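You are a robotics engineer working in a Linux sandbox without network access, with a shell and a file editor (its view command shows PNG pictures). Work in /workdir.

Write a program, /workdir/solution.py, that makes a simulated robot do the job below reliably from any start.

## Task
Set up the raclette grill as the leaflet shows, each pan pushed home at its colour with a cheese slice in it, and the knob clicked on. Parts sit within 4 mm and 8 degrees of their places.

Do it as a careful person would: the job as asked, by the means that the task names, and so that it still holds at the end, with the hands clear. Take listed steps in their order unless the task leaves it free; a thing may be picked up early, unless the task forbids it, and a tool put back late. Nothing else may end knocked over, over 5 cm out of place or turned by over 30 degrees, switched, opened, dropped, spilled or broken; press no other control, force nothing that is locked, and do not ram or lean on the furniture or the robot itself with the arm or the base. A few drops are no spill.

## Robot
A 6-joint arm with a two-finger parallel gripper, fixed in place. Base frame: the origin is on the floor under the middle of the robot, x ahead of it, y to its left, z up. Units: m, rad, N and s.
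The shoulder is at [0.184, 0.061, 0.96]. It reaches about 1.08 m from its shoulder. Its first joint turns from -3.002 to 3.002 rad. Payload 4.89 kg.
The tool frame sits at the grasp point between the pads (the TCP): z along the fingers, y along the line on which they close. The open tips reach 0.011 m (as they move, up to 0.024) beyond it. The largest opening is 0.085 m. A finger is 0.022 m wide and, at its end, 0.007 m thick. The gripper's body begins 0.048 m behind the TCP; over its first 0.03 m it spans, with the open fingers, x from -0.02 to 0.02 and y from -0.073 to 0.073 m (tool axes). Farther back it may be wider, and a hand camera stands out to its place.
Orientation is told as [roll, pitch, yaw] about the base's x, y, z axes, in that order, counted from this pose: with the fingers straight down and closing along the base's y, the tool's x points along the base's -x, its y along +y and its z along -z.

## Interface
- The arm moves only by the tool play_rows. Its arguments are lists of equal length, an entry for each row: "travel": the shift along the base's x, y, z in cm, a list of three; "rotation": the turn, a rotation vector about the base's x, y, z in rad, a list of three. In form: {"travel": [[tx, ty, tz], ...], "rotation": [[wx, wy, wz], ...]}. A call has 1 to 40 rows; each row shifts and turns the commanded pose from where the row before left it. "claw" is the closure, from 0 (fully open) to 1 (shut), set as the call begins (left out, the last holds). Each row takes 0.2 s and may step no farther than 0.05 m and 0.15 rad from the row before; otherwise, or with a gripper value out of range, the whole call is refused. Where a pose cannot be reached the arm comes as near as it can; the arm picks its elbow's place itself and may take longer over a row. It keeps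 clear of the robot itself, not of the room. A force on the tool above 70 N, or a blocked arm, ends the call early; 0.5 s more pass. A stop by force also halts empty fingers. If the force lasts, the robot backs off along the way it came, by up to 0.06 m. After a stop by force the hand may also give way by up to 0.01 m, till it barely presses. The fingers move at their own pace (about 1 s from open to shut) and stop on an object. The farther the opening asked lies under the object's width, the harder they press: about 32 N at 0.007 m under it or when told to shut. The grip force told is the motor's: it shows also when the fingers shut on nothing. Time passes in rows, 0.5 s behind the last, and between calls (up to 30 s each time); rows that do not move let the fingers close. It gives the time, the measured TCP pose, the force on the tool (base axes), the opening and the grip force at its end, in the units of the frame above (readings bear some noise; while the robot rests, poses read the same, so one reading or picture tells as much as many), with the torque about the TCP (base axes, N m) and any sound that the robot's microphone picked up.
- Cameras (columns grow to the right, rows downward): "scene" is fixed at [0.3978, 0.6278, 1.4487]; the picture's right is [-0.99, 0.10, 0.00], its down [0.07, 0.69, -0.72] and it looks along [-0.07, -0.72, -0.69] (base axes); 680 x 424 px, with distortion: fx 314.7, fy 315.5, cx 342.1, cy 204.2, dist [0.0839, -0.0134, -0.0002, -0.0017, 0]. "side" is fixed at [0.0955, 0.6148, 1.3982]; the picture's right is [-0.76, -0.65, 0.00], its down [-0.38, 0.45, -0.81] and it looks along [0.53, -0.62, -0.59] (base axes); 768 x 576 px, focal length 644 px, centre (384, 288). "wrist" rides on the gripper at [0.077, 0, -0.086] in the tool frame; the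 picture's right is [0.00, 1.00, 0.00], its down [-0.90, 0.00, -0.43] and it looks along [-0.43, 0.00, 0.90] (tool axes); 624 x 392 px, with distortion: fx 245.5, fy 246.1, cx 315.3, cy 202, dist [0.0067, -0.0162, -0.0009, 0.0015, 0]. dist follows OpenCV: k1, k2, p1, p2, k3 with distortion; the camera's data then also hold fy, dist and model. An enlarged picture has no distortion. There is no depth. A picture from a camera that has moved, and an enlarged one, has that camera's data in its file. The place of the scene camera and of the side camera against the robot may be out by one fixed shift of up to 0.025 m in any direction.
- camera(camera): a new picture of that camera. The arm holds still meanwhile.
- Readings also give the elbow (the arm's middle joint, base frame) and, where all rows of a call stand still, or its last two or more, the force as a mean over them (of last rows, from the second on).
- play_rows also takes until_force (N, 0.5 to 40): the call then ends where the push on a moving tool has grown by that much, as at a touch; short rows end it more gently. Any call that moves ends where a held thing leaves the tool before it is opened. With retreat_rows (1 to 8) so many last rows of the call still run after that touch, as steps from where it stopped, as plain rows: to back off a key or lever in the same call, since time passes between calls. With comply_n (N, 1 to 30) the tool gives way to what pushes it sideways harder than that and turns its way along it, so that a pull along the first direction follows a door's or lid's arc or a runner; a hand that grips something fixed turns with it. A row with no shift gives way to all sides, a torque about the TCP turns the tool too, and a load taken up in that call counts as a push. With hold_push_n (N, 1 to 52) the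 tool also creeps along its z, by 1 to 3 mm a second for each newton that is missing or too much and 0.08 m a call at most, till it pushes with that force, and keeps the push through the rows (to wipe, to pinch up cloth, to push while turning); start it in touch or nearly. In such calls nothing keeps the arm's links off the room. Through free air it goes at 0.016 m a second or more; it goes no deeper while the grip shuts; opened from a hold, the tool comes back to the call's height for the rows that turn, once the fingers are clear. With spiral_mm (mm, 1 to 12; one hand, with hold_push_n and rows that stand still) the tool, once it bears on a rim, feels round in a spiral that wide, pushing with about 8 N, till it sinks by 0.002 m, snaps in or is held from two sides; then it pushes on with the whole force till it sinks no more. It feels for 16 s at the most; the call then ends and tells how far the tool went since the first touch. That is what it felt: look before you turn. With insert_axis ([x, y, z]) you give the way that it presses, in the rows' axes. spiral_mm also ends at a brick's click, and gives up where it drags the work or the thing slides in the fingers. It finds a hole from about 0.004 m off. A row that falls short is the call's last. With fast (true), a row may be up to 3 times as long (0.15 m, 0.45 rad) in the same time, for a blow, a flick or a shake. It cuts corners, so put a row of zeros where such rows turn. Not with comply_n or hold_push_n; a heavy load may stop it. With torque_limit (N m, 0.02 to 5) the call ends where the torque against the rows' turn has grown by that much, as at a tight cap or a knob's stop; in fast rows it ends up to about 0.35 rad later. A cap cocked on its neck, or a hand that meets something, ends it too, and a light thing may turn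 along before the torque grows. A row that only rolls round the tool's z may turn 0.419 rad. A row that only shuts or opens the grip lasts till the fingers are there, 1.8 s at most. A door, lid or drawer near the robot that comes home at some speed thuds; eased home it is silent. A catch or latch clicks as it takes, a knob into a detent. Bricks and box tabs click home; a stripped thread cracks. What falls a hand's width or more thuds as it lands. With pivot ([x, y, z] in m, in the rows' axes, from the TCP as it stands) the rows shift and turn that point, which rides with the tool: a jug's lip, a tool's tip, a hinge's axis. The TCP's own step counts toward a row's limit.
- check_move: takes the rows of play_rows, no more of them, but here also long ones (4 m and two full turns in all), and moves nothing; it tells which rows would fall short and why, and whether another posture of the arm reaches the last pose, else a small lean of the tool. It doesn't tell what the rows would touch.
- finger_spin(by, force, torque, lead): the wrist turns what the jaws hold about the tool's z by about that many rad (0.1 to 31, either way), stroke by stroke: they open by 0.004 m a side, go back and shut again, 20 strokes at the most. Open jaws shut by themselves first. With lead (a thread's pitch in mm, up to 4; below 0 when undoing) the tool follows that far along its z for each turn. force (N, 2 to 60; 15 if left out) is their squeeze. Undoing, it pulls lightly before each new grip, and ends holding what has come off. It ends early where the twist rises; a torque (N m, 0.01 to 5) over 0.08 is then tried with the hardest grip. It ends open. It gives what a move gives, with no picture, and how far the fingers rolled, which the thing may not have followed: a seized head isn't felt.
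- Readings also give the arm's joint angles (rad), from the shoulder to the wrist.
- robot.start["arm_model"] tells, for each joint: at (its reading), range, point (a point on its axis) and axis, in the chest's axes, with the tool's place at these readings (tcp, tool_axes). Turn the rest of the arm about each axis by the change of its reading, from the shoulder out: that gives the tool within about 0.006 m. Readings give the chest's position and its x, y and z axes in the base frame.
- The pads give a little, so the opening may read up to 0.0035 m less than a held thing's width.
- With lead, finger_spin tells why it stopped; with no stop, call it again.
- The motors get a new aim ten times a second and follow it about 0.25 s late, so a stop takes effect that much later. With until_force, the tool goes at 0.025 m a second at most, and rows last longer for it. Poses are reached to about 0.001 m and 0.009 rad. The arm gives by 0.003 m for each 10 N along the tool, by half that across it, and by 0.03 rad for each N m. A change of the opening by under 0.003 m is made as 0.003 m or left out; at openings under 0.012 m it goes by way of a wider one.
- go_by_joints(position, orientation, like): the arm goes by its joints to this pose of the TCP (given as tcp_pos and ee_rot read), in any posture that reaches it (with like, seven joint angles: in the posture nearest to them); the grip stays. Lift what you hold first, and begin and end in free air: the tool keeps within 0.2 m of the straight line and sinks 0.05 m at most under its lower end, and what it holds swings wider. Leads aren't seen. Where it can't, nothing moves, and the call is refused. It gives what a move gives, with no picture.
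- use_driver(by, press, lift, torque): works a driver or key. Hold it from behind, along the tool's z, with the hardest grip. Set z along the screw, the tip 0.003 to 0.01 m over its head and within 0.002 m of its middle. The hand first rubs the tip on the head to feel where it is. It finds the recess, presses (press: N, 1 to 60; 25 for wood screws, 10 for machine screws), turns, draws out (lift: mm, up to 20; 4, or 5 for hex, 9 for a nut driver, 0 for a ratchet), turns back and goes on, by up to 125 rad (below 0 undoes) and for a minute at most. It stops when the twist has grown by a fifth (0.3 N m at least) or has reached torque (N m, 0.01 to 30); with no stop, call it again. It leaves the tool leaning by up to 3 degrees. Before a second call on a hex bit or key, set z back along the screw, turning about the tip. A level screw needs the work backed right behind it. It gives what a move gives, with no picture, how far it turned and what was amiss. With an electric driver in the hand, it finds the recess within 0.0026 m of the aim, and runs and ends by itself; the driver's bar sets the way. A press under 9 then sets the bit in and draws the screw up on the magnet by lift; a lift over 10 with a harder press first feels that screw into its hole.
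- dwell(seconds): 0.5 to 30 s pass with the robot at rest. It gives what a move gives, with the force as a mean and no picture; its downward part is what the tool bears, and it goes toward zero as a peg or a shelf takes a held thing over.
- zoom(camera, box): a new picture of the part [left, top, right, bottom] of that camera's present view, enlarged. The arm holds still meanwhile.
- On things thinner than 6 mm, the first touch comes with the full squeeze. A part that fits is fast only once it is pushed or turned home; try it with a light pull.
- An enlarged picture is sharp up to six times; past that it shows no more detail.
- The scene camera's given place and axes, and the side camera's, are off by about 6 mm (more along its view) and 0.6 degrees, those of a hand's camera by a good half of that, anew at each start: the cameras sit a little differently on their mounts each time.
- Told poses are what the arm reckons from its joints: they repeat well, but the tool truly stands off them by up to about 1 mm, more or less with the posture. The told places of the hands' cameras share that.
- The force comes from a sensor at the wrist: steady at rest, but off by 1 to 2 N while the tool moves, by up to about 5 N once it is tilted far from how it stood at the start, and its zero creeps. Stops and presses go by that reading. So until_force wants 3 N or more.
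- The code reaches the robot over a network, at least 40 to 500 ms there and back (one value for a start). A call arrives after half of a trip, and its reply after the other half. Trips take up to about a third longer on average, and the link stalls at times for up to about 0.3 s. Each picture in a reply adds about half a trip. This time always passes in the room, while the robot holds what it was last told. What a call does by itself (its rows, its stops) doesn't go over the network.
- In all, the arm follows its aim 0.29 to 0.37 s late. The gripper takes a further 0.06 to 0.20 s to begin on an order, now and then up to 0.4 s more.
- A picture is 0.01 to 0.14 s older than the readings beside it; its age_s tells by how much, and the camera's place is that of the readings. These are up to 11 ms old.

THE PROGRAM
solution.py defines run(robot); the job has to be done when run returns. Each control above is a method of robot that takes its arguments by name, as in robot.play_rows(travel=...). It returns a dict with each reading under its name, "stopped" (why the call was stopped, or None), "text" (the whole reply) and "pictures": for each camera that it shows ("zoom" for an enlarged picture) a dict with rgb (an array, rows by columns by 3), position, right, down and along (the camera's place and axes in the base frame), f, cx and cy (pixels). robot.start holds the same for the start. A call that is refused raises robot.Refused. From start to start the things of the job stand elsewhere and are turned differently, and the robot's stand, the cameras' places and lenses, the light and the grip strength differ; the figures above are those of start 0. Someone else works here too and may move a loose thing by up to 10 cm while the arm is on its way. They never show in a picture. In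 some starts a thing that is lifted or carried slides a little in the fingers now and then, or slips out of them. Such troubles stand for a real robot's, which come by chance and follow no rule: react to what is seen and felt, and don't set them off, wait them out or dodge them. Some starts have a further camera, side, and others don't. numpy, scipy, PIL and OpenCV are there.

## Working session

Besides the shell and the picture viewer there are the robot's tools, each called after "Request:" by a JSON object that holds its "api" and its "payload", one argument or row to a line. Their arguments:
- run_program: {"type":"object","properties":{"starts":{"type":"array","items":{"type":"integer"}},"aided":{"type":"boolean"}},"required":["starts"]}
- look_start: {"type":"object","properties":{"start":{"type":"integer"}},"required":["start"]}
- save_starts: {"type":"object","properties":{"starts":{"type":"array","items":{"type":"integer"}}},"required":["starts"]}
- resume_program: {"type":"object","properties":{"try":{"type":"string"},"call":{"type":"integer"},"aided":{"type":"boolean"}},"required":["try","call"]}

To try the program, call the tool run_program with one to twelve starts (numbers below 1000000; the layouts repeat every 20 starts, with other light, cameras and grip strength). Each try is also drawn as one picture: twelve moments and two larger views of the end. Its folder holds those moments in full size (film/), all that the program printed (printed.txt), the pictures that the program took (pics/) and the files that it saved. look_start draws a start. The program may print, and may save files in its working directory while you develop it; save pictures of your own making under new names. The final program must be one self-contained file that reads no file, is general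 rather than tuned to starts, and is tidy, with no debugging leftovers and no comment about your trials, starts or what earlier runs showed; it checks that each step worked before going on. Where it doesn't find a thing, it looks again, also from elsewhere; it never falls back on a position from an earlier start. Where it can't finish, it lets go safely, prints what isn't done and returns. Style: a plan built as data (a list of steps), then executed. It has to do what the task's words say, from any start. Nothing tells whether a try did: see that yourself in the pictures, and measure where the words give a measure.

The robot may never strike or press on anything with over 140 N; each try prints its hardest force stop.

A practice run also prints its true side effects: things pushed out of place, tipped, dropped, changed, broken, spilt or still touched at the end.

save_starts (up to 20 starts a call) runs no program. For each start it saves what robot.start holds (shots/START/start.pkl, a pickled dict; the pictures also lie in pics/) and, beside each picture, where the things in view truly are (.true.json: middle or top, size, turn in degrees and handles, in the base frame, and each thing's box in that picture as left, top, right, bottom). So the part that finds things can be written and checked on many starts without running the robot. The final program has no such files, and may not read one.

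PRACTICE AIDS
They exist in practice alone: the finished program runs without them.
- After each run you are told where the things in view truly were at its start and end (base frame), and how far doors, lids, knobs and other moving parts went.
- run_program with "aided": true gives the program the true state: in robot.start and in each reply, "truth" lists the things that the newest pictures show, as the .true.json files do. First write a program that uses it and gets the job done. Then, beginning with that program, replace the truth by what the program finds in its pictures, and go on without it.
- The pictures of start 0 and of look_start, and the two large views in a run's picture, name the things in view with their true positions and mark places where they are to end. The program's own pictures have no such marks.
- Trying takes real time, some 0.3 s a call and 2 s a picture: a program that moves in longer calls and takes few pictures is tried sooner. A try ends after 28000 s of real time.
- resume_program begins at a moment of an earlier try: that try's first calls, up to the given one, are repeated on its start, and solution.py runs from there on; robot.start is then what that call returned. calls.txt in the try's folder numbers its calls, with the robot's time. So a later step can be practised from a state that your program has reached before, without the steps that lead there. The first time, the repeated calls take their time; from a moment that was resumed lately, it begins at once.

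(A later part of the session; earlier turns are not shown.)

```bash
cd /workdir; cat src/70_job.py
```

```text
# ---------------------------------------------------------------- the job

TRIES = (5, 9)  # for each step: before the next is taken up, and in all
HOVER = 70
SOFT_SQUEEZE = 4.5
DRAG_OPENING = 14
PLAINEST_FIRST = ("pan", "pancake plate", "ribbed plate", "slice", "scraper", "knob")  # the order of finding
NUDGES = [shift(x, y) for x, y in ((0, 0), (0, 0), (2, 0), (-2, 0), (0, 2), (0, -2))]


@dataclass(eq=False)
class Step:
    """Bring the part to its seat on the base."""
    words: str
    part: Part
    base: Part
    seat: np.ndarray
    look_first: bool = False  # the base can't be seen once the part is in hand
    aside: bool = False       # the seat is only a place from which to grip the part anew
    tries: int = 0
    tried: list = field(default_factory=list)  # the grasps and endings that were used

    @property
    def kind(self):
        return self.part.kind.aside if self.aside else self.part.kind

    @property
    def goal(self):
        return self.base.pose @ self.seat

    @property
    def errors(self):
        return [inv(self.goal) @ self.part.pose @ twin for twin in self.part.kind.twins]

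    @property
    def done(self):
        """Whether the part was seen at its seat. Once more can't well be done, what the task allows is good enough."""
        if self.part.doubtful or not (self.part.known and self.base.known):
            return False
        strict = self.tries < 3 and self.base.base is None
        distance, angle = self.kind.tolerance if strict else np.maximum(self.kind.tolerance, ALLOWED)
        return any(norm(spot(error)) < distance and norm(turn_of(error)) < angle and slant(error[:3, 2]) < ALLOWED[1]
                   for error in self.errors)

    @property
    def under_way(self):
        """Whether the part lies in its lane or pan, so that it only has to be slid to its seat."""
        return any((abs(spot(error)) < self.kind.leeway).all() and norm(turn_of(error)) < 15 for error in self.errors)


def lane_colours(views, grill):
    """The colours of the tabs before the lanes, from the slot end on."""
    def likeness(colour, x):
        tab = moved(grill, [(x + dx, y, z) for dx in (-12, 0, 12) for y, z in ((-56, 13), (-53, 20))])
        return sum(sample(view.map(colour), view.project(tab)).sum() for view in views)

    return max(itertools.permutations(PAN_COLOURS), key=lambda order: sum(map(likeness, order, LANES)))


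def make_plan(grill, colours):
    """The leaflet's steps. The heating rods bar the way to a pan that is home, so each gets its slice first."""
    plan = []
    for colour, x in reversed(list(zip(colours, LANES))):
        part = Part(f"{colour} pan", pan_kind(colour))
        plan += [Step(f"lay a slice in the {part.name}", Part("cheese slice", SLICE_KIND), part, shift(0, BOWL, 4)),
                 Step(f"push the {part.name} home", part, grill, shift(x, -BOWL, 20), look_first=True)]
    for name, shape, side in (("ribbed plate", RIBBED, -1), ("pancake plate", PANCAKE, 1)):
        plan += [Step(f"set the {name} on", Part(name, plate_kind(shape, side)), grill, shift(69 * side, 0, 74))]
    plan += [Step("click the knob on", Part("knob", KNOB_KIND), grill, shift(*SHAFT, 79))]
    return plan + [Step(f"stand scraper {n} in its slot", Part("scraper", SCRAPER_KIND), grill, shift(*slot, 40) @ turn(z=90))
                   for n, slot in enumerate(SLOTS, 1)]


def touches(part, along=(0,), across=(0,)):
    """Tool poses with the fingertips in a row along a flat part, set off from its middle."""
    return [stance(*part.middle + (0, 0, 4), heading(part.pose) + yaw) @ shift(x, y, -fingertip(DRAG_OPENING))
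            for y, x, yaw in itertools.product(along, across, (0, 180))]


class Worker:
    def __init__(self, scene):
        self.scene, self.arm = scene, scene.arm
        self.part, self.grasp, self.origin = None, None, None  # what was gripped last, how, and where
        self.unladen, self.arm.still_holds = 0, self.holds

    def choose(self, step, pose):
        """The best way, if any, to grip the part that is clear and well in reach both at the pose and at its seat."""
        part, kind, sliding = step.part, step.kind, step.under_way
        here, there = self.scene.obstacles(), self.scene.obstacles([part, *self.scene.riders(part)])
        options = []
        for (rank, grasp), twin, ending in itertools.product(enumerate(kind.grasps), kind.twins, kind.endings):
            pick, put = pose @ twin @ grasp.tool, step.goal @ shift(y=-grasp.short) @ ending @ grasp.tool
            leans = [slant(-tool[:3, 2]) for tool in (pick, put)]
            twists = [abs(bearing(tool)[3] - wrist_middle(tool)) for tool in (pick, put)]
            if max(leans) < 52 and max(twists) < 160 and not (sliding and grasp.short):
                swing = abs(bearing(pick)[3] - bearing(put)[3])
                failures = sum(grasp is used and ending is ended for used, ended in step.tried)
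                cost = 30 * rank + 40 * failures + sum(leans) / 2 + 2 * ending[2, 3] + (swing + sum(twists)) / 20
                options.append((cost, grasp, twin, ending, pick, put))
        for _, grasp, twin, ending, pick, put in sorted(options, key=lambda option: option[0]):
            entry = step.goal @ shift(*kind.entry) @ ending @ grasp.tool
            way = [shift(z=HOVER) @ pick, shift(5, 0, 20) @ entry, shift(-5) @ entry, at_height(entry, put[2, 3])]
            for spare in (16, 7):
                if clear(self.arm.body(grasp.width + spare), [shift(z=z) @ pick for z in (0, 15, 30, 50)], here, 0.2):
                    if (clear(self.arm.body(grasp.width + 6), [put], there, 0.2)
                            and clear(self.arm.body(grasp.width), [entry] * (not sliding), there, 3) and self.arm.reaches(
                            [shift(5, 0, HOVER) @ pick, shift(-5) @ pick, *([] if sliding else way), put])):
                        return grasp, twin, ending, spare
                    break
        return None

    def detour(self, step):
        """A step that lays the part on a free spot of a tray, where it can be gripped for its seat."""
        part, obstacles = step.part, self.scene.obstacles([step.part])
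        for y, pose, rest in itertools.product((0, 50, -50), self.scene.trays, part.kind.strays[::5]):
            tray = Part("tray", TRAY_KIND)
            tray.set(pose)
            aside = Step(step.words, part, tray, shift(0, y, 6) @ rest, aside=True)
            if clear(part.kind.shape, [shift(z=7) @ aside.goal], obstacles, 6) and self.choose(step, aside.goal):
                return aside
        raise Trouble(f"there is no room to lay the {part.name} aside")

    def take(self, step):
        """Grips the part where it lies, and tells how it is to end."""
        arm, scene, part, kind = self.arm, self.scene, step.part, step.kind
        arm.grip(85)
        for _ in range(3):
            if not (choice := self.choose(step, part.pose)):
                raise Trouble(f"there is no way to grip the {part.name}")
            grasp, twin, ending, spare = choice
            expected, part.doubtful = part.pose, True
            scene.travel(*[shift(z=HOVER + more) @ part.pose @ twin @ grasp.tool for more in (0, 40)])
            if not scene.refit(part, [arm.view(part.surround(12))], NEARLY):
                raise Trouble(f"the {part.name} is not where it was")
            if apart(kind.shape, expected, part.pose) < 3:
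                break
        part.set(part.pose @ twin, part.base)
        step.tried.append((grasp, ending))
        pick, self.unladen = part.pose @ grasp.tool, arm.burden
        arm.grip(grasp.width + spare)
        arm.move(shift(z=35) @ pick)
        if not self.ease([(shift(z=4) @ pick, Leg(SAME, 5)), (pick, Leg(SAME, 2, 4, 2.5))]):
            raise Trouble(f"the fingers met something beside the {part.name}")
        arm.grip(grasp.width - SOFT_SQUEEZE if kind.soft else 0)
        self.part, self.grasp, self.origin = part, grasp, part.pose
        if not self.gripping():
            raise Trouble(f"the fingers missed the {part.name}")
        off = inv(arm.pose) @ pick
        part.set(arm.pose @ shift(*spot(off) * (1, 0, 1)) @ turn(y=turn_of(off)[1]) @ inv(grasp.tool), arm)
        for rider in scene.riders(part):
            rider.doubtful = True
        return ending

    def lift(self, part):
        """Lifts the part a little, makes sure by its weight that nothing comes along, and takes it out."""
        arm, kind = self.arm, part.kind
        free = arm.move(shift(z=8) @ arm.pose, stride=3, guard=8)
        arm.rest()
        if not free or arm.burden - self.unladen > kind.weight + 1.5:
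            raise Trouble(f"the {part.name} is stuck")
        part.laid_out = False
        out = shift(z=kind.lift - 8) @ part.pose
        if kind.way_home and not clear(kind.shape, [out], solids([(GRILL, self.scene.grill.pose)]), 1):
            out = part.pose @ shift(y=-kind.leeway[1])
        if not arm.move(out @ inv(part.local), stride=5, guard=8):
            raise Trouble(f"the {part.name} is caught")

    def ease(self, legs):
        """Goes along (tool pose, leg) pairs and tells whether it came to the end; if not, it backs out."""
        lack, trail = np.zeros(3), []
        for target, leg in legs:
            trail.append(self.arm.pose)
            if not self.arm.move(shift(*lack) @ target, stride=leg.stride, guard=leg.guard):
                short = spot(self.arm.pose) - spot(target) - lack
                if norm(short) > leg.slack:
                    self.arm.move(*reversed(trail), stride=5, guard=10)
                    return False
                lack[2] += short[2]
        return True

    def gripping(self):
        """Whether the fingers stand as they would on the part. Soft cheese gives way to any opening."""
        self.arm.rest()
        excess = self.arm.opening - self.grasp.width
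        return excess < 2 and (excess > -4 or self.part.kind.soft)

    def holds(self):
        """Whether the part is still in the fingers. For cheese a picture tells, and also how it has slid."""
        arm, part = self.arm, self.part
        if part is None or part.base is not arm or not self.gripping():
            return False
        return not part.kind.soft or self.scene.refit(part, [arm.view(part.surround(12))], *SLID, frame=arm.pads, credit=10)

    def carry(self, step):
        """Takes the part up, lines it up by picture, eases it in and lets it go."""
        arm, scene, part, kind = self.arm, self.scene, step.part, step.kind
        ending = self.take(step)
        self.lift(part)

        def tool(offset):
            return step.goal @ offset @ ending @ inv(part.local)

        legs = [*kind.way_in, *([] if self.grasp.short else kind.way_home)]
        for nudge in NUDGES:
            scene.travel(tool(shift(*kind.entry)))
            if not self.holds():
                raise Trouble(f"the {part.name} is no longer in the fingers")
            if not scene.refit(step.base, [arm.view(patch(spot(step.goal), 80, 80))], STEADY, NEARLY, credit=20):
                raise Trouble(f"the {step.base.name} is not where it was")
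            entry = tool(nudge @ shift(*kind.entry))
            arm.move(entry, stride=10)
            if self.ease([(tool(nudge @ leg.end), leg) for leg in legs]):
                if not kind.clicks or arm.click():
                    return self.leave(step)
                if not arm.move(entry, stride=5, guard=8):
                    raise Trouble(f"the {part.name} is caught")
        raise Trouble(f"the {part.name} does not go in")

    def slide(self, step):
        """Slides a pan home that lies in its lane."""
        self.take(step)
        if not self.ease([(step.goal @ leg.end @ inv(step.part.local), leg) for leg in step.part.kind.way_home]):
            raise Trouble(f"the {step.part.name} does not go home")
        self.leave(step)

    def drag(self, part, way, places):
        """Drags a flat part along the way under a light touch of the fingertips, at one of the tool poses."""
        arm = self.arm
        arm.grip(DRAG_OPENING)
        self.scene.travel(*[shift(z=25) @ touch for touch in places])
        arm.rest()
        unladen, part.doubtful = arm.burden, True
        arm.move(shift(z=-23.5) @ arm.pose, stride=2, guard=3)
        for _ in range(12):
            arm.move(shift(z=-0.4) @ arm.pose)
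            arm.rest()
            if unladen - arm.burden > 2:
                break
        arm.move(shift(*way) @ arm.pose, stride=np.clip(norm(way) / 20, 1, 4), guard=5)
        arm.move(shift(z=25) @ arm.pose, stride=5)
        part.set(shift(*way) @ part.pose, part.base)

    def centre(self, step):
        """Drags a slice to the middle of its pan."""
        part = step.part
        self.drag(part, (moved(step.goal, (0, 0, 4)) - part.middle) * (1, 1, 0), touches(part))
        part.set(step.goal, step.base)

    def free(self, step):
        """Drags a part that lies too close beside something to be gripped, out into the open."""
        part, obstacles = step.part, self.scene.obstacles([step.part])
        for length, angle in itertools.product((40, 80, 120, 180), range(0, 360, 45)):
            way = moved(turn(z=heading(self.scene.grill.pose) + angle), (length, 0, 0))
            shifts = [shift(*way * share) for share in np.linspace(0, 1, length // 10)]
            if clear(part.kind.shape, [each @ part.pose for each in shifts], obstacles, -2.5):
                places = [touch for touch in touches(part, (0, 40, -40), (0, 6, -6, 11, -11))
                          if clear(self.arm.body(DRAG_OPENING), [each @ touch for each in shifts], obstacles, 1)]
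                if places and self.choose(step, shifts[-1] @ part.pose):
                    return self.drag(part, way, places)
        raise Trouble(f"there is no way to grip the {part.name}")

    def leave(self, step):
        step.part.set(step.goal @ shift(y=-self.grasp.short), step.base)
        self.release()

    def release(self):
        self.arm.grip(self.arm.opening + 12)
        self.arm.move(shift(z=35) @ self.arm.pose, stride=10)

    def let_go(self, step):
        """After a mishap, sets what is still held back where it came from, or else straight down."""
        arm, part = self.arm, self.part
        if self.holds():
            rest = self.origin @ inv(part.local)
            try:
                if norm(spot(arm.pose) - spot(rest)) > part.kind.lift + 1:
                    self.scene.travel(shift(z=part.kind.lift) @ rest)
            except Trouble:
                rest = shift(z=self.scene.table[2, 3] - part.surround(0)[:, 2].min()) @ arm.pose
            with suppress(Trouble):
                if not any(self.ease([(nudge @ rest, Leg(SAME, 2, 3, 6))]) for nudge in NUDGES[1:]):
                    arm.move(rest, stride=2, guard=3)
        if part is not None and part.base is arm:
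            self.settle(step)
        with suppress(Trouble):
            self.release()

    def settle(self, step):
        """Supposes that a part which has left the fingers lies straight below: at its seat, at its origin, or lost."""
        part = step.part
        for pose, base in ((self.origin, None), (step.goal, step.base)):
            if norm((spot(part.pose) - spot(pose))[:2]) < 15 and not part.laid_out:
                return part.set(pose, base)
        part.set(shift(z=self.scene.table[2, 3] - part.surround(0)[:, 2].min()) @ part.pose)
        self.scene.lose(part)

    def advance(self, step):
        """Makes the move that brings the part nearer to its seat."""
        part = step.part
        if step.under_way:
            return self.centre(step) if part.kind.soft else self.slide(step)
        if not part.kind.aside or self.choose(step, part.pose):
            return self.carry(step)
        aside = self.detour(step)
        return self.carry(aside) if self.choose(aside, part.pose) else self.free(aside)

    def attempt(self, step):
        """One try at a step: makes sure of where things are, moves the part if need be, and checks it."""
        scene, part = self.scene, step.part
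        step.base.doubtful |= step.look_first
        try:
            for thing in (scene.grill, step.base, part):
                scene.locate(thing)
            if not step.done:
                self.advance(step)
                scene.locate(part)
        except Trouble as trouble:
            print(f"To {step.words}: {trouble}.")
            self.let_go(step)
            step.base.doubtful = True
        step.tries += 1

    def carry_out(self, plan, tries):
        while step := next((step for step in plan if not step.done and step.tries < tries), None):
            self.attempt(step)


def run(robot):
    scene = Scene(Arm(robot))
    try:
        plan = make_plan(scene.grill, lane_colours(scene.survey(), scene.grill.pose))
        scene.parts = [step.part for name in PLAINEST_FIRST for step in plan if step.part.name.endswith(name)]
        scene.take_stock()
    except Trouble as trouble:
        print(f"Nothing is done: {trouble}.")
        return
    worker = Worker(scene)
    worker.carry_out(plan, TRIES[0])
    with suppress(Trouble):
        scene.inspect()
    worker.carry_out(plan, TRIES[1])
    with suppress(Trouble):
        scene.travel(*[stance(500, y, scene.table[2, 3] + 330, 0) for y in (0, -200)])
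    for step in plan:
        if not step.done:
            print(f"Not done: {step.words}.")
```

```bash
cd /workdir; cat src/60_scene.py; cat src/40_arm.py
```

```text
# ---------------------------------------------------------------- the table and what lies on it

TABLE_HEIGHT = 740  # roughly; the grill's pose gives it exactly
SAG = 30            # how far a carried part may sink in the fingers


def grid(middle, radius, grain):
    steps = np.arange(-radius, radius, grain)
    return np.stack(np.meshgrid(steps, steps, [0.0]), axis=-1).reshape(-1, 3) + middle


def patch(middle, depth, width):
    return middle + np.array(list(itertools.product((-depth, depth), (-width, width), (0, 50))))


def apart(shape, a, b):
    """The farthest that a corner of the shape at one pose lies from those at the other."""
    corners = np.vstack([solid.points[::4] for solid in shape[:2]])
    every = np.vstack([solid.points for solid in shape[:2]])
    return norm(moved(a, corners)[:, None] - moved(b, every), axis=2).min(axis=1).max()


def distinct(shape, poses, gap, count):
    kept = []
    for pose in poses:
        if len(kept) < count and all(apart(shape, pose, other) > gap for other in kept):
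            kept.append(pose)
    return kept


def at_height(pose, height):
    return shift(z=height - pose[2, 3]) @ pose


def solids(things):
    return [solid.at(pose) for shape, pose in things for solid in shape if solid.colour != "line"]


class Scene:
    def __init__(self, arm):
        self.arm, self.grill, self.table = arm, Part("grill", GRILL_KIND), None
        self.parts, self.trays, self.holders = [], [], []
        self.ghosts = {}  # where each lost part and its riders were last, kept clear of until it is found

    def known(self):
        return [part for part in [self.grill, *self.parts] if part.known]

    def riders(self, base):
        return [part for part in self.known() if part.rides(base)]

    def screens(self, part):
        return [(other.kind.shape, other.pose) for other in self.known() if other is not part] + self.holders

    def obstacles(self, without=()):
        things = [(part.kind.shape, part.pose) for part in self.known() if part not in without]
        trays = [(TRAY[1:] + TRAY_RIMS, tray) for tray in self.trays]
        return solids(itertools.chain(things, *self.ghosts.values(), trays, self.holders, [(ROOM, self.table)]))

    def lose(self, part):
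        if part.known:
            self.ghosts.setdefault(part, [(each.kind.shape, each.pose) for each in (part, *self.riders(part))])
        part.set(None)
        part.doubtful = True

    def confirm(self, part):
        self.ghosts.pop(part, None)
        part.doubtful = False

    def ground(self, points):
        """The points that are over the table, set on the table, a tray or the grill."""
        points = points.copy()
        points[:, 2] = self.table[2, 3]
        tops = [(tray, (160, 118), 6) for tray in self.trays] + [(self.grill.pose, (172, 56), 79)] * self.grill.known
        for pose, half, height in tops:
            points[(abs(moved(inv(pose), points)[:, :2]) < half).all(axis=1), 2] += height
        return points[(abs(moved(inv(self.table), points)[:, :2]) < (650, 260)).all(axis=1)]

    # ---- getting about

    def route(self, target):
        """The lowest way to the target that is clear of everything and within reach."""
        start, load = self.arm.pose, self.riders(self.arm)
        carried = solids([(part.kind.shape, inv(start) @ part.pose) for part in load])
        body, obstacles = self.arm.body() + carried, self.obstacles(load)
        if not clear(body, [target], obstacles, 2) or abs(bearing(target)[3] - wrist_middle(target)) > 165:
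            return None
        along = self.table[:3, 0]
        corner = shift(*along * (along @ (spot(start) - spot(target)))) @ target
        refusals = 0
        for height in min(start[2, 3], target[2, 3]) + np.arange(0, 330, 10 if load else 20):
            for between in [[], [at_height(corner, height)]][:1 + bool(load)]:
                way = [at_height(start, max(height, start[2, 3])), *between,
                       at_height(target, height if load else max(height, target[2, 3]))]
                steps = path(way, 15, 8)
                if (clear(carried, [shift(z=-SAG) @ step for step in steps], obstacles, 11)
                        and clear(body, steps, obstacles, 9) and clear(body, path([way[-1], target], 15, 8), obstacles, 2)):
                    if self.arm.reaches(way + [target]):
                        return way + [target]
                    refusals += 1
                    if refusals > 5 or not self.arm.reaches([target]):
                        return None
        return None

    def travel(self, *targets):
        """Goes to the first of the targets that it can get to."""
        way = next(filter(None, map(self.route, targets)), None)
        if way is None:
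            raise Trouble("there is no clear way")
        self.arm.move(*way, stride=25 if self.riders(self.arm) else 40)

    def look(self, points, distance, swing, pitch=-12):
        """Points the hand at the points, its camera swung aside from the robot's side, and takes a picture."""
        middle = (points.min(axis=0) + points.max(axis=0)) / 2
        yaw = np.degrees(np.arctan2(middle[1], middle[0]))
        self.travel(*[stance(*middle, yaw + swing * share, 0, lean) @ shift(z=-distance - more)
                      for more, share, lean in itertools.product((0, 60), (1, 0.5), (pitch, 0, 15, -35))])
        return self.arm.view(points)

    def overview(self, x, y, yaw):
        """A picture of the whole table from above (x, y), and the points on the table that it is to show."""
        self.arm.move(at_height(self.arm.pose, max(self.arm.pose[2, 3], TABLE_HEIGHT + 300)),
                      stance(x, y, TABLE_HEIGHT + 400, yaw, 0, 12))
        points = grid((x, y, TABLE_HEIGHT if self.table is None else self.table[2, 3]), 600, GRILL_KIND.grain)
        points = points[abs(points[:, 0] - x) < 250]
        return self.arm.view(points), points

    # ---- finding things

    def survey(self):
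        """Finds the grill, and calibrates the camera on it."""
        for vantage in ((560, 50, 0), (480, 200, 25), (480, -100, -25), (650, 50, 0)):
            view, points = self.overview(*vantage)
            for _, pose in self.candidates([view], self.grill, points, GRILL_KIND.rests)[:1]:
                self.grill.set(pose)
                self.table = shift(*spot(pose)) @ turn(z=-90)
                views = [self.look(self.grill.surround(15), 220, swing, 0) for swing in (0, 60, -60)]
                views += [self.look(patch(moved(pose, (end * 155, 0, 40)), 70, 45), 130, end * swing, pitch)
                          for end in (-1, 1) for swing, pitch in ((70, -20), (0, 15), (-70, -20))]
                self.arm.mount, pose = calibrate(views, pose)
                self.grill.set(pose)
                self.table = at_height(self.table, pose[2, 3])
                if all(self.shows(self.grill, [view]) for view in views):
                    self.grill.doubtful = self.grill.laid_out = False
                    return views
            self.grill.set(None)
            self.table, self.arm.mount = None, SAME
        raise Trouble("the grill is not to be seen")

    def take_stock(self):
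        """Finds the trays at both sides of the grill, and on them the parts that still lie as laid out."""
        parts, sights = [part for part in self.parts if part.laid_out], []
        view, points = self.overview(*np.clip(spot(self.table)[:2], (500, -100), (650, 250)), 0)
        self.trays = []
        for side in (-1, 1):
            beside = points[side * moved(inv(self.table), points)[:, 0] > 250]
            found = [tray for _, tray in self.candidates([view], Part("tray", TRAY_KIND), beside, TRAY_KIND.rests)[:1]]
            self.trays += found
            middle = spot(found[0]) if found else moved(self.table, (side * 335, 0, 0))
            sights.append((middle, [self.look(patch(middle, 150, 110), 200, side * swing) for swing in (-35, 35)]))
        if len(self.trays) == 2 and parts == self.parts:  # the leaflet stands midway behind the trays
            self.table[:2, 3] = np.mean(self.trays, axis=0)[:2, 3]
        self.holders = []
        for part in parts:
            self.lose(part)
        for _, views in sights:
            self.blank_known(views)
        for part in parts:
            self.find_laid_out(part, sights)
        for kind in (SLICE_KIND, SCRAPER_KIND):  # like parts are used from the nearest on
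            row = [part for part in parts if part.kind is kind]
            poses = sorted((part.pose for part in row if part.known), key=lambda pose: pose[0, 3])
            for part, pose in itertools.zip_longest(row, poses):
                part.set(pose)
        for part in parts:
            if part.known:
                self.confirm(part)

    def find_laid_out(self, part, sights):
        kind, found = part.kind, []
        for middle, views in sights:
            ground = self.ground(grid(middle, 165, kind.grain))
            found += [(support, pose, views) for support, pose in self.candidates(
                views, part, ground[abs(ground[:, 1] - middle[1]) < 125], kind.rests, kind.holder)]
        if found:
            _, pose, views = max(found, key=lambda item: item[0])
            part.set(pose)
            if kind.holder:  # holders stand square on their tray, whose turn is the easier to see
                tray = min(self.trays, key=lambda tray: norm(spot(tray) - part.middle), default=pose)
                angle = (heading(tray) - heading(pose) + 45) % 90 - 45
                part.set(shift(*part.middle) @ turn(z=angle) @ shift(*-part.middle) @ pose)
                self.holders.append((kind.holder, part.pose))
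                self.refit(part, views, NEARLY[:5] + (0.2,))
            for view in views:
                view.blank(kind.shape, part.pose)

    def blank_known(self, views):
        for view, part in itertools.product(views, self.known()):
            if not part.doubtful:
                view.blank(part.kind.shape, part.pose)

    def candidates(self, views, part, ground, rests, holder=()):
        """Where the pictures may show the part: (support, pose), the best first."""
        shape, grain = [*part.kind.shape, *holder], part.kind.grain

        def refined(poses):
            fits = [fit(views, shape, pose, LEVEL, None, self.screens(part), (2 * grain, 1.5 * grain) + REACHES) for pose in poses]
            return sorted([(support, pose) for pose, support in fits], key=lambda item: -item[0])

        rough = [pose for view in views for pose in distinct(shape, rough_poses(view, shape, rests, ground, grain), 5 * grain, 4)]
        found = refined(distinct(shape, rough, grain, 8))
        for _ in range(2):  # parallel edges can hold a fit beside the true place, so the best is tried from all round
            if found and 0.25 < found[0][0] < 0.6:
                found = refined([found[0][1]] + [shift(*moved(turn(z=angle), (2.5 * grain, 0, 0))) @ found[0][1]
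                                                 for angle in range(0, 360, 60)])[:1] + found[1:]
        return [(support, pose) for support, pose in found if support > 0.7 * part.kind.least_support]

    def shows(self, part, views):
        """Whether the pictures show the part right where it is thought to be."""
        _, support = fit(views, part.shape, part.pose, STEADY, None, self.screens(part), FINE, credit=5)
        return support > part.kind.least_support

    def refit(self, part, views, *spreads, frame=None, credit=0):
        """Corrects the part's pose if the pictures bear it out, and tells whether they do.

        The larger a correction, the more clearly it has to fit better.
        """
        frame = shift(*part.middle) @ turn(z=heading(part.pose)) if frame is None else frame
        starts = [(spreads[0], np.zeros(6), FINE)]
        for spread in spreads:
            offsets = [side * step for step in np.diag(spread) if step.max() >= 3 for side in (1.5, -1.5)]
            starts += [(spread, offset, REACHES) for offset in [np.zeros(6), *offsets]]
        shape, fits = part.shape, []
        for spread, offset, reaches in starts:
            start = frame @ twist(offset) @ inv(frame) @ part.pose
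            pose, support = fit(views, shape, start, spread, frame, self.screens(part), reaches, credit)
            fits.append((support - min(0.18, 0.03 * apart(shape, part.pose, pose)), support, pose))
            if fits[-1][0] > 0.7:
                break
        _, support, pose = max(fits, key=lambda item: item[0])
        if support > part.kind.least_support:
            part.set(pose, part.base)
        return support > part.kind.least_support

    def study(self, part, spreads, swings=(-45, 45)):
        """Looks closely from two sides at where the part should be, and tells whether it is there."""
        views = [self.look(part.surround(30), 110, swing) for swing in swings]
        if part.base is not None and not self.refit(part.base, views, STEADY, credit=20):
            part.base.doubtful = True
        if not self.refit(part, views, *spreads):
            return False
        for rider in self.parts:
            if rider.base is part and rider.doubtful:
                rider.doubtful = not self.refit(rider, views, NEARLY, SEATED, credit=10)
        return True

    def has_room(self, part, pose):
        """Whether the part can be at the pose, and not inside another thing."""
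        others = solids([(other.kind.shape, other.pose) for other in self.known()
                         if not (other.doubtful or other is part or other.rides(part))])
        return clear(part.kind.shape, [pose], [solid for solid in others if not isinstance(solid, Hollow)], -4)

    def search(self, part):
        """Looks for a lost part round its last place, and then all over the table."""
        kind = part.kind
        places = [moved(self.table, (x, y, 0)) for x in (-540, -335, -110, 110, 335, 540) for y in (-110, 60)]
        self.lose(part)
        if part in self.ghosts:
            last = spot(at_height(self.ghosts[part][0][1], self.table[2, 3]))
            places = [last] + sorted(places, key=lambda place: norm(place - last))
        for middle in places * (part.searches < 2):
            with suppress(Trouble):
                views = [self.look(patch(middle, 130, 130), 180, swing) for swing in (-35, 35)]
                self.blank_known(views)
                ground = self.ground(grid(middle, 150, kind.grain))
                found = self.candidates(views, part, ground, [*kind.rests, *kind.strays])
                for pose in [pose for _, pose in found if self.has_room(part, shift(z=10) @ pose)][:2]:
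                    part.set(pose)
                    if self.study(part, (LEVEL, kind.tilted)) and self.has_room(part, part.pose):
                        return self.confirm(part)
            self.lose(part)
        part.searches += 1
        raise Trouble(f"the {part.name} is not to be seen")

    def locate(self, part):
        """Makes sure of where the part is."""
        if part.doubtful:
            self.arm.grip(85)
            spreads = (NEARLY, SEATED if part.base else LEVEL, part.kind.tilted)
            if part.known and any(self.study(part, spreads, swings) for swings in ((-45, 45), (80, 10))):
                self.confirm(part)
            elif part.laid_out:
                self.take_stock()
            if part.doubtful:
                part.laid_out = False
                self.search(part)

    def inspect(self):
        """Looks the grill over, and doubts each part on it that does not show where it was left."""
        self.arm.grip(85)
        views = [self.look(self.grill.surround(50), 180, swing, 0) for swing in (-45, 45)]
        self.grill.doubtful = not self.refit(self.grill, views, STEADY)
        for part in self.parts:
            part.doubtful |= part.base is self.grill and not self.shows(part, views)


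# ---------------------------------------------------------------- the arm

DOWN = turn(y=180)  # the tool with its fingers straight down


class Trouble(Exception):
    """Something went otherwise than planned, and has to be looked at afresh."""


def wrist_middle(pose):
    """The tool's yaw at which the last joint is in the middle of its range."""
    x, y = spot(pose)[:2] - (60, 0)
    return np.degrees(np.arctan2(y, x) - np.arcsin(min(1, 133 / np.hypot(x, y))))


def bearing(pose):
    """A tool pose as position, yaw within the last joint's range, and lean about x and y."""
    z, w = Rotation.from_matrix((pose @ DOWN)[:3, :3]).as_quat()[2:]
    middle = wrist_middle(pose)
    yaw = middle + (np.degrees(2 * np.arctan2(z, w)) - middle + 180) % 360 - 180
    return np.r_[spot(pose), yaw, turn_of(turn(z=-yaw) @ pose @ DOWN)[:2]]


def stance(x, y, z, yaw, roll=0.0, pitch=0.0):
    return shift(x, y, z) @ turn(z=yaw) @ turn(roll, pitch) @ DOWN


def path(poses, stride, swing):
    """The poses after the first, with more between them so that no step exceeds stride or swing."""
    steps = []
    for start, end in zip(map(bearing, poses), map(bearing, poses[1:])):
        count = int(max(norm((end - start)[:3]) / stride, norm((end - start)[3:]) / swing)) + 1
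        steps += [stance(*between) for between in np.linspace(start, end, count + 1)[1:]]
    return steps


def rows(poses):
    pairs = list(zip(poses, poses[1:]))
    return dict(travel=[((spot(b) - spot(a)) / 10).tolist() for a, b in pairs],
                rotation=[np.radians(turn_of(b @ inv(a))).tolist() for a, b in pairs])


class Arm:
    def __init__(self, robot):
        self.robot, self.snaps, self.mount, self.gains = robot, 0, np.eye(4), None
        self.still_holds = lambda: False  # asked when the robot reports that a held thing has left
        self.read(robot.start)
        self.lens = (robot.start["pictures"] if "wrist" in robot.start["pictures"]
                     else robot.camera(camera="wrist")["pictures"])["wrist"]
        self.eye = inv(self.pose) @ camera_pose(self.lens)

    def read(self, reply):
        roll, pitch, yaw = np.degrees(reply["ee_rot"])
        self.pose = shift(*1000 * np.array(reply["tcp_pos"])) @ turn(z=yaw) @ turn(y=pitch) @ turn(x=roll) @ DOWN
        self.opening, self.burden = 1000 * reply["opening"], -reply["wrist_force"][2]
        self.snaps += any("heard" in line and "snap" in line for line in reply["text"].splitlines())
        return reply["stopped"] or ""

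    def body(self, opening=None):
        return HAND + CAMERA + fingers(round(self.opening if opening is None else opening))

    @property
    def pads(self):
        """The middle of the pads, with y along their line of closing and x level."""
        pose = self.pose @ shift(z=12)
        level = np.cross(pose[:3, 1], (0, 0, 1))
        pose[:3, 0], pose[:3, 2] = level / norm(level), np.cross(level / norm(level), pose[:3, 1])
        return pose

    def reaches(self, poses):
        for stride in (30, 45, 70, 110, 200):
            steps = [self.pose] + path([self.pose, *poses], stride, stride / 4)
            if len(steps) <= 41:
                break
        try:
            return "every row is in reach" in self.robot.check_move(**rows(steps))["text"]
        except self.robot.Refused:
            return False

    def move(self, *poses, stride=40, guard=None):
        """Goes through the poses; tells whether it got there before the force grew by guard."""
        stops = [self.pose] + [pose for pose in poses for _ in range(2)]  # a still row keeps each corner sharp
        steps = [self.pose] + path(stops, stride, np.clip(stride / 4, 1, 7.5))
        options = {"until_force": guard} if guard else {}
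        while len(steps) > 1:
            stopped = self.read(self.robot.play_rows(**rows(steps[:41]), **options))
            if not stopped:
                steps = steps[40:]
            elif "left the tool" in stopped:
                if not self.still_holds():
                    raise Trouble("it slipped out of the fingers")
                nearest = np.argmin([norm(bearing(step) - bearing(self.pose)) for step in steps[:41]])
                steps = [self.pose] + path([self.pose, *steps[nearest + 1:]], stride, 7.5)
            elif guard:
                return False
            else:
                raise Trouble(stopped)
        if norm(spot(self.pose) - spot(poses[-1])) > 10:
            raise Trouble("the arm fell short")
        return True

    def grip(self, opening):
        if min(opening, self.opening) < 84:
            claw = float(np.clip(1 - opening / 85, 0, 1))
            self.read(self.robot.play_rows(travel=[[0, 0, 0]], rotation=[[0, 0, 0]], claw=claw))

    def click(self):
        """Presses what it holds down, feeling round for the seat, and tells whether it was heard to snap on."""
        before = self.snaps
        self.read(self.robot.play_rows(**rows([self.pose] * 6), hold_push_n=28, spiral_mm=4, insert_axis=[0, 0, -1]))
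        return self.snaps > before

    def rest(self):
        self.read(self.robot.dwell(seconds=0.8))

    def view(self, points):
        """A picture from where the hand stands, enlarged to the points."""
        self.rest()
        local = moved(inv(self.pose @ self.eye @ self.mount), points)
        size = np.array(self.lens["rgb"].shape[1::-1])
        pixels = self.lens["f"] * local[:, :2] / np.maximum(local[:, 2:], 1) + (self.lens["cx"], self.lens["cy"])
        low, high = pixels.min(axis=0).clip(0, size), pixels.max(axis=0).clip(0, size)
        half = size / 2 * np.clip(max((high - low) / size), 1 / 5, 1)
        middle = ((low + high) / 2).clip(half, size - half)
        box = np.int32(np.r_[middle - half, middle + half]).tolist()
        picture = self.robot.zoom(camera="wrist", box=box)["pictures"]["zoom"]
        self.pose = camera_pose(picture) @ inv(self.eye)
        if self.gains is None:
            self.gains = white_balance(picture["rgb"])
        return View(picture, self.pose, self.opening, self.mount, self.gains)
```

```bash
cd /workdir; cat src/10_geometry.py src/20_shapes.py; cat dev/off.py; cat /tmp/o1.py; cat /tmp/o3.py; cat dev/x8.py dev/x5.py
```

```text
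"""Sets up the raclette grill as its leaflet shows.

Every part is found by fitting its outline in pictures of the wrist camera, looked at again in
the fingers, eased into its place under a force guard, and checked there by picture.
Lengths are in mm and angles in degrees; a pose is a 4 x 4 matrix.
"""
import copy
import itertools
from contextlib import suppress
from dataclasses import dataclass, field, replace
from functools import lru_cache

import cv2
import numpy as np
from scipy.spatial import ConvexHull
from scipy.spatial.transform import Rotation

inv = np.linalg.inv
norm = np.linalg.norm


# ---------------------------------------------------------------- poses and solids

def shift(x=0.0, y=0.0, z=0.0):
    pose = np.eye(4)
    pose[:3, 3] = x, y, z
    return pose


def turn(x=0.0, y=0.0, z=0.0):
    """The turn by the rotation vector (x, y, z)."""
    pose = np.eye(4)
    pose[:3, :3] = Rotation.from_rotvec([x, y, z], degrees=True).as_matrix()
    return pose


def turn_of(pose):
    return Rotation.from_matrix(pose[:3, :3]).as_rotvec(degrees=True)


def spot(pose):
    return pose[:3, 3]


def moved(pose, points):
    return np.asarray(points, float) @ pose[:3, :3].T + pose[:3, 3]


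def heading(pose):
    return np.degrees(np.arctan2(pose[1, 0], pose[0, 0]))


def slant(direction):
    """The angle between a unit vector and straight up."""
    return np.degrees(np.arccos(np.clip(direction[2], -1, 1)))


class Solid:
    """A convex piece of one colour (None: it only hides and obstructs)."""

    def __init__(self, colour, points):
        hull = ConvexHull(points)
        self.colour = colour
        self.points = hull.points[hull.vertices]
        self.planes = np.unique(hull.equations.round(5), axis=0)
        self.middle = (self.points.min(0) + self.points.max(0)) / 2
        self.radius = norm(self.points - self.middle, axis=1).max()

    def at(self, pose):
        solid = copy.copy(self)
        solid.points, solid.middle = moved(pose, self.points), moved(pose, self.middle)
        solid.planes = self.planes @ inv(pose)
        return solid

    def distance(self, points):
        """A lower bound of each point's distance, negative inside."""
        return (points @ self.planes[:, :3].T + self.planes[:, 3]).max(axis=1)

    def gap(self, other):
        """A lower bound of the gap to another solid, negative where they overlap."""
        return max((b.points @ a.planes[:, :3].T + a.planes[:, 3]).min(axis=0).max()
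                   for a, b in ((self, other), (other, self)))

    def hides(self, eye, points, margin, beyond=1.0):
        """Whether the sight lines from eye to points pass through the solid grown by margin."""
        start = self.planes[:, :3] @ eye + self.planes[:, 3] - margin
        rate = (points - eye) @ self.planes[:, :3].T
        crossing = -start / np.where(rate == 0, 1e-9, rate)
        enter = np.where(rate < 0, crossing, 0).max(axis=1)
        leave = np.where(rate >= 0, crossing, beyond).min(axis=1)
        return enter < leave


class Hollow(Solid):
    """The outside of a vessel: it has an outline, but hides nothing by itself."""

    def hides(self, eye, points, margin, beyond=1.0):
        return np.zeros(len(points), bool)


def block(colour, xs, ys, zs, corner=0.0, edge=0.0):
    """A box whose upright corners and whose level edges are rounded by these radii."""
    corner = max(corner, edge)
    arc = np.radians(np.linspace(0, 90, 7 if corner > 8 else 3))
    points = []
    for lean in np.radians([0, 45, 90] if edge else [0]):
        reach, rise = corner - edge * (1 - np.cos(lean)), edge * (1 - np.sin(lean))
        for i, j, z in itertools.product((0, 1), (0, 1), (zs[0] + rise, zs[1] - rise)):
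            points += [(xs[i] + (2 * i - 1) * (reach * np.cos(a) - corner),
                        ys[j] + (2 * j - 1) * (reach * np.sin(a) - corner), z) for a in arc]
    return Solid(colour, np.array(points))


def lathed(*profile):
    """Points on circles about the z axis, one for each (radius, z)."""
    return np.array([(radius * np.cos(a), radius * np.sin(a), z)
                     for a in np.radians(range(0, 360, 12)) for radius, z in profile])


def about(middle, size):
    return middle - size / 2, middle + size / 2


def clear(body, poses, obstacles, margin):
    """Whether the body keeps the margin from all obstacles at each of the poses."""
    middles, radii = np.reshape([o.middle for o in obstacles], (-1, 3)), np.array([o.radius for o in obstacles])
    for pose, solid in itertools.product(poses, body):
        solid = solid.at(pose)
        near = np.flatnonzero(norm(middles - solid.middle, axis=1) < radii + solid.radius + margin)
        if any(solid.gap(obstacles[i]) < margin for i in near):
            return False
    return True


# ---------------------------------------------------------------- the kit and the hand
# Each part's frame lies under its middle. The grill's x points to its knob, its y to its back.

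LANES = (-103.5, -34.5, 34.5, 103.5)
SLOTS = [(-155, y) for y in (40.5, 13.5, -13.5, -40.5)]
SHAFT = (155, -14.8)
PAN_COLOURS = ("red", "yellow", "green", "blue")
BOWL = 35.3

GRILL = [
    block("orange", (138, 172), (-56, 56), (4, 79), edge=2),
    block("orange", (-172, -138), (-56, 56), (4, 79)),
    block(None, (-138, 138), (-56, 56), (4, 20)),
    *[block(None, (-138, 138), about(side * 50, 12), (66, 74)) for side in (-1, 1)],
    *[block(None, (-138, 138), about(side * 55, 2), (74, 77)) for side in (-1, 1)],
    block(None, (-138, 138), (33, 56), (20, 36)),
    block(None, (-138, 138), about(-15.5, 6), (57, 63)),
    block(None, (-138, 138), about(15.5, 6), (57, 63)),
    block(None, (-1.5, 1.5), (-53, 53), (70, 77)),
    block("line", about(SHAFT[0], 5.5), about(SHAFT[1], 5.5), (79, 88)),
    *[block("line", about(x, 10.3), about(y, 24), (79, 79.1)) for x, y in SLOTS],
]


def pan(colour):
    return [block(colour, about(0, 16.3), (-67, -6.2), (5, 18), edge=2.7),
            Hollow("grey", block(None, about(0, 63.4), about(BOWL, 63.4), (0, 12.3), corner=6, edge=3).points),
            block(None, (-6.5, 6.5), (-7, 4), (8, 12)),
            *[block(None, about(side, 1), about(BOWL, 54), (3, 11.3)) for side in (-30, 30)],
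            *[block(None, about(0, 54), about(BOWL + side, 1), (3, 11.3)) for side in (-30, 30)]]


def cheese(width):
    return [block("cream", about(0, width), (-25, 25), (0, 8), edge=1.4)]


PLATE = [block("grey", (-67, 67), (-52, 52), (0, 4.1)),
         block("black", (-22, 22), about(45, 12), (4.1, 27.4), edge=2)]
RIBBED = PLATE + [block("line", about(14.15 * i, 2.6), (-45.4, 33), (4.1, 5.3)) for i in range(-4, 5)]
PANCAKE = PLATE + [Hollow("line", lathed((radius, 4.4), (radius, 4.5)) + (x, -6.1, 0))
                   for x in (-32.1, 32.1) for radius in (26.5, 28.9)]
SLICE = cheese(50)
KNOB = [Solid("grey", lathed((13.2, 0), (13.7, 4), (13.7, 17.5), (12.2, 20)))]
SCRAPER = [block("wood", about(0, 12.1), about(0, 7.3), (57, 112), edge=2.2),
           Solid("wood", [(i * x, j * y, z) for i in (-1, 1) for j in (-1, 1)
                           for x, y, z in ((10.2, 1.5, 0), (10.2, 2.5, 14), (10.2, 2.5, 48), (5.5, 2.5, 59.5))])]
TRAY = [block("tray", about(0, 331), about(0, 246), (7, 14), corner=20),
        block(None, about(0, 331), about(0, 246), (0, 6))]
TRAY_RIMS = [block(None, about(side * 161, 9), about(0, 246), (0, 14)) for side in (-1, 1)] + [
    block(None, about(0, 331), about(side * 118.5, 9), (0, 14)) for side in (-1, 1)]
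SLICE_HOLDER = [block(None, (-21, 21), (-25, -13), about(4, 22))]
SCRAPER_HOLDER = [block(None, (-15, 15), (-8, 8), (0, 24))]
ROOM = [block(None, (-800, 800), (-260, 600), (-40, 0)),  # the table, and where the leaflet leans
        Solid(None, [(x, y, z) for x in (-215, 215) for y, z in ((172, 0), (272, 320), (450, 0), (450, 320))])]


def fingertip(opening):
    """How far the fingertips reach beyond the tool frame."""
    return np.sqrt(57.15 ** 2 - (opening / 2 - 6) ** 2) - 32.7


@lru_cache(maxsize=64)
def fingers(opening):
    """Bounds of the two fingers and their links in the tool frame."""
    tip, half = fingertip(opening), opening / 2

    def piece(side, *sections):
        return Solid(None, [(x, side * y, z) for z, width, ys in sections for x in (-width, width) for y in ys])

    return [solid for side in (-1, 1) for solid in (
        piece(side, (tip, 9, (half, half + 7)), (tip - 7, 11, (half, half + 13)), (tip - 38, 13.5, (half, half + 16))),
        piece(side, (tip - 30, 13.5, (half + 3, half + 14)), (tip - 44, 13.5, (half, half + 31)),
              (-45, 20, (half / 2, half / 5 + 64)), (-100, 20, (0, 66))))]


HAND = [block(None, (-38, 38), (-38, 38), (-240, -85), corner=20), block(None, (-55, -33), (-25, 25), (-130, -83))]
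CAMERA = [block(None, (64, 95), (-25, 25), (-125, -82))]


from t import *
import json
class Stub:
    class Refused(Exception): pass
    def __init__(s,st): s.start=st
    def check_move(s,**k): return {'text':'every row is in reach'}
def world(n):
    st=pickle.load(open(f'/workdir/shots/{n}/start.pkl','rb')); T={}
    for f in glob.glob(f'/workdir/shots/{n}/pics/*.true.json'):
        for t in json.load(open(f))['things']: T[(t['name'],tuple(t['centre']))]=t
    items=sorted([true_pose(t) for t in T.values()],key=lambda i:i[2][0,3])
    sc=Scene(Arm(Stub(st))); G=[p for k,_,p in items if k=='grill'][0]; sc.grill.set(G); sc.table=G
    P={k:p for k,_,p in items}
    sc.trays=[shift(*((spot(P['red'])+spot(P['blue']))/2+[0,34,-6])),shift(*(np.mean([spot(p) for k,_,p in items if k=='scraper'],0)+[20,88,-6]))]; sc.trays[1][0,3]=sc.trays[0][0,3]
    sc.table=shift(*np.mean(sc.trays,0)[:2,3],740)@turn(z=-90)
    plan=make_plan(sc.grill,PAN_COLOURS); sc.parts=[s.part for s in plan]
    left=list(items)
    for part in sc.parts:
        i=[j for j,(k,_,p) in enumerate(left) if k in part.name]
        if not i: print('no',part.name); continue
        p=left.pop(i[0])[2]; part.set(p); part.doubtful=False
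        if part.kind.holder: sc.holders.append((part.kind.holder,p))
    return sc,plan
def gaps(body,pose,obs):
    r=[(round(b.at(pose).gap(o),1),i,o.middle.round().tolist()) for i,b in enumerate(body) for o in obs]; return sorted(r)[:3]
if __name__=='__main__':
  for n in sys.argv[1:]:
    sc,plan=world(int(n)); w=Worker(sc); out=[]
    for step in plan:
        if not step.part.known: continue
        try:
            g,tw,e,sp=w.choose(step, step.part.pose); out.append(f"{step.part.kind.grasps.index(g)}{'' if sp==16 else '*'}")
            if len(sys.argv)==2: print(step.words,g,bearing(step.part.pose@tw@g.tool).round(),bearing(step.goal@e@g.tool).round(),sp)
        except Trouble as t:
            print(step.words,t); k=step.part.kind; g=k.grasps[0]
            tw=min(k.twins,key=lambda tw:slant(-(step.part.pose@tw@g.tool)[:3,2])+abs(bearing(step.part.pose@tw@g.tool)[3])/10)
            print('  pick',bearing(step.part.pose@tw@g.tool).round(),gaps(sc.arm.body(g.width+16),step.part.pose@tw@g.tool,sc.obstacles()))
            for e in k.endings: print('  put',bearing(step.goal@e@g.tool).round(),gaps(sc.arm.body(g.width+6),step.goal@e@g.tool,sc.obstacles([step.part])))
        step.part.set(step.goal,step.base)
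    print(n,' '.join(out))
from off import *
import time
rng=np.random.default_rng(0)
for n in (1,4,6,7):
    sc,plan=world(n); w=Worker(sc); out=[]
    for step in plan[:12]:
        if step.part.known:
            c=w.choose(step,step.part.pose); out.append(step.part.kind.grasps.index(c[0]) if c else 'NONE')
            step.part.set(step.goal,step.base)
    print(n,out)
    step=plan[12]; part=step.part; res=[]
    while len(res)<40:
        p=moved(sc.table,(rng.uniform(-250,400),rng.uniform(-120,120),0)); g=sc.ground(p[None])[0]
        pose=shift(*g)@part.kind.strays[rng.integers(60)]
        if not clear(part.kind.shape,[shift(z=1)@pose],sc.obstacles([part]),0.2): continue
        part.set(pose); t=time.process_time()
        if w.choose(step,pose): r='D'
        else:
            try:
                a=w.detour(step); r='R'
                if not w.choose(a,pose): w.drag=lambda p,way,u: print('  tug',way.round(),len(u)); w.free(a); r='T'
            except Trouble: r='X'; print('  X',moved(inv(sc.grill.pose),part.middle).round(),pose[:3,2].round(1))
        res.append(f"{r}{time.process_time()-t:.0f}")
    print(' '.join(res))
from off import *
from v import fits
import re
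def scene_of(run, n, near):
    d='/workdir/runs/'+run; F=fits(d)
    sc,plan=world(n)
    l=[l for l in open(d+'/printed.txt') if 'mount' in l][-1]
    T=re.findall(r'array\(\[([^\]]*)\]\), np.float64\(([^)]*)\)',l); sc.trays=[shift(*map(float,a.split(',')))@turn(z=float(b)) for a,b in T]
    sc.grill.set([f for f in F if f['name']=='grill' and f['ok']][-1]['pose'])
    for s in plan[:-1]:
        if s.part.known: s.part.set(s.goal,s.base)
    P=[f for f in F if f['name']=='scraper' and f['ok'] and f['who']=='study' and norm(moved(f['pose'],(0,0,56))-near)<5][-1]
    plan[-1].part.set(P['pose']); print(P['v'])
    return sc,plan[-1]
for a in (('027_start95',15,(666,-43,744)),('027_start96',16,(750,-141,745))):
    sc,step=scene_of(*a); w=Worker(sc); part=step.part; obs=sc.obstacles([part])
    print(moved(inv(sc.grill.pose),part.middle), moved(inv(sc.trays[1]),part.middle), gaps(part.kind.shape,part.pose,obs))
    for t in touches(part,(0,40,-40),(0,6,-6,11,-11))[::2]: print('  ',spot(t).round(),gaps(sc.arm.body(14),t,obs)[:2])

# experiment: plates and scrapers only, every scraper dropped once
_D['cap'] = 4000
_X = dict(rng=None, seen=[])
_travel = Scene.travel
def _tr(self, *targets):
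    load = [p for p in self.parts if p.base is self.arm]
    if _X['rng'] is None: _X['rng'] = np.random.default_rng(int(self.arm.lens['rgb'].sum()))
    if load and _sys._getframe(1).f_code.co_name == 'carry' and load[0].name == 'scraper' and load[0] not in _X['seen']:
        _X['seen'].append(load[0])
        way = next(filter(None, map(self.route, targets))); st = path([self.arm.pose]+way, 25, 6); n = _X['rng'].integers(1, len(st))
        self.arm.read(self.arm.robot.play_rows(**rows(([self.arm.pose]+st[:n])[:41]))); op = self.arm.opening
        self.arm.grip(op+8); self.arm.grip(0)
        print('    DROP', load[0].name, n, '/', len(st), load[0].middle.round())
        if not self.arm.still_holds(): raise Trouble('it slipped out of the fingers')
    return _travel(self, *targets)
Scene.travel = _tr

# experiment: forced drops
_D['cap'] = 4000
_X = dict(rng=None, seen={})
DROPS = ('pan', 'plate', 'scraper')
_travel = Scene.travel
def _tr(self, *targets):
    load = [p for p in self.parts if p.base is self.arm]
    if _X['rng'] is None:
        _X['rng'] = r = np.random.default_rng(int(self.arm.lens['rgb'].sum())); _X['at'] = dict(slice=[r.integers(4)], pan=[r.integers(4)], plate=[r.integers(2)], knob=[0], scraper=r.permutation(4)[:2])
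    if load and _sys._getframe(1).f_code.co_name == 'carry':
        k = load[0].name.split()[-1]; L = _X['seen'].setdefault(k, [])
        if load[0] not in L:
            L.append(load[0])
            if k in DROPS and len(L)-1 in _X['at'][k]:
                way = next(filter(None, map(self.route, targets))); st = path([self.arm.pose]+way, 25, 6); n = _X['rng'].integers(1, len(st))
                self.arm.read(self.arm.robot.play_rows(**rows(([self.arm.pose]+st[:n])[:41]))); op = self.arm.opening
                self.arm.grip(op+8); self.arm.grip(op if k == 'slice' else 0)
                print('    DROP', load[0].name, n, '/', len(st), load[0].middle.round())
                if not self.arm.still_holds(): raise Trouble('it slipped out of the fingers')
    return _travel(self, *targets)
Scene.travel = _tr
```

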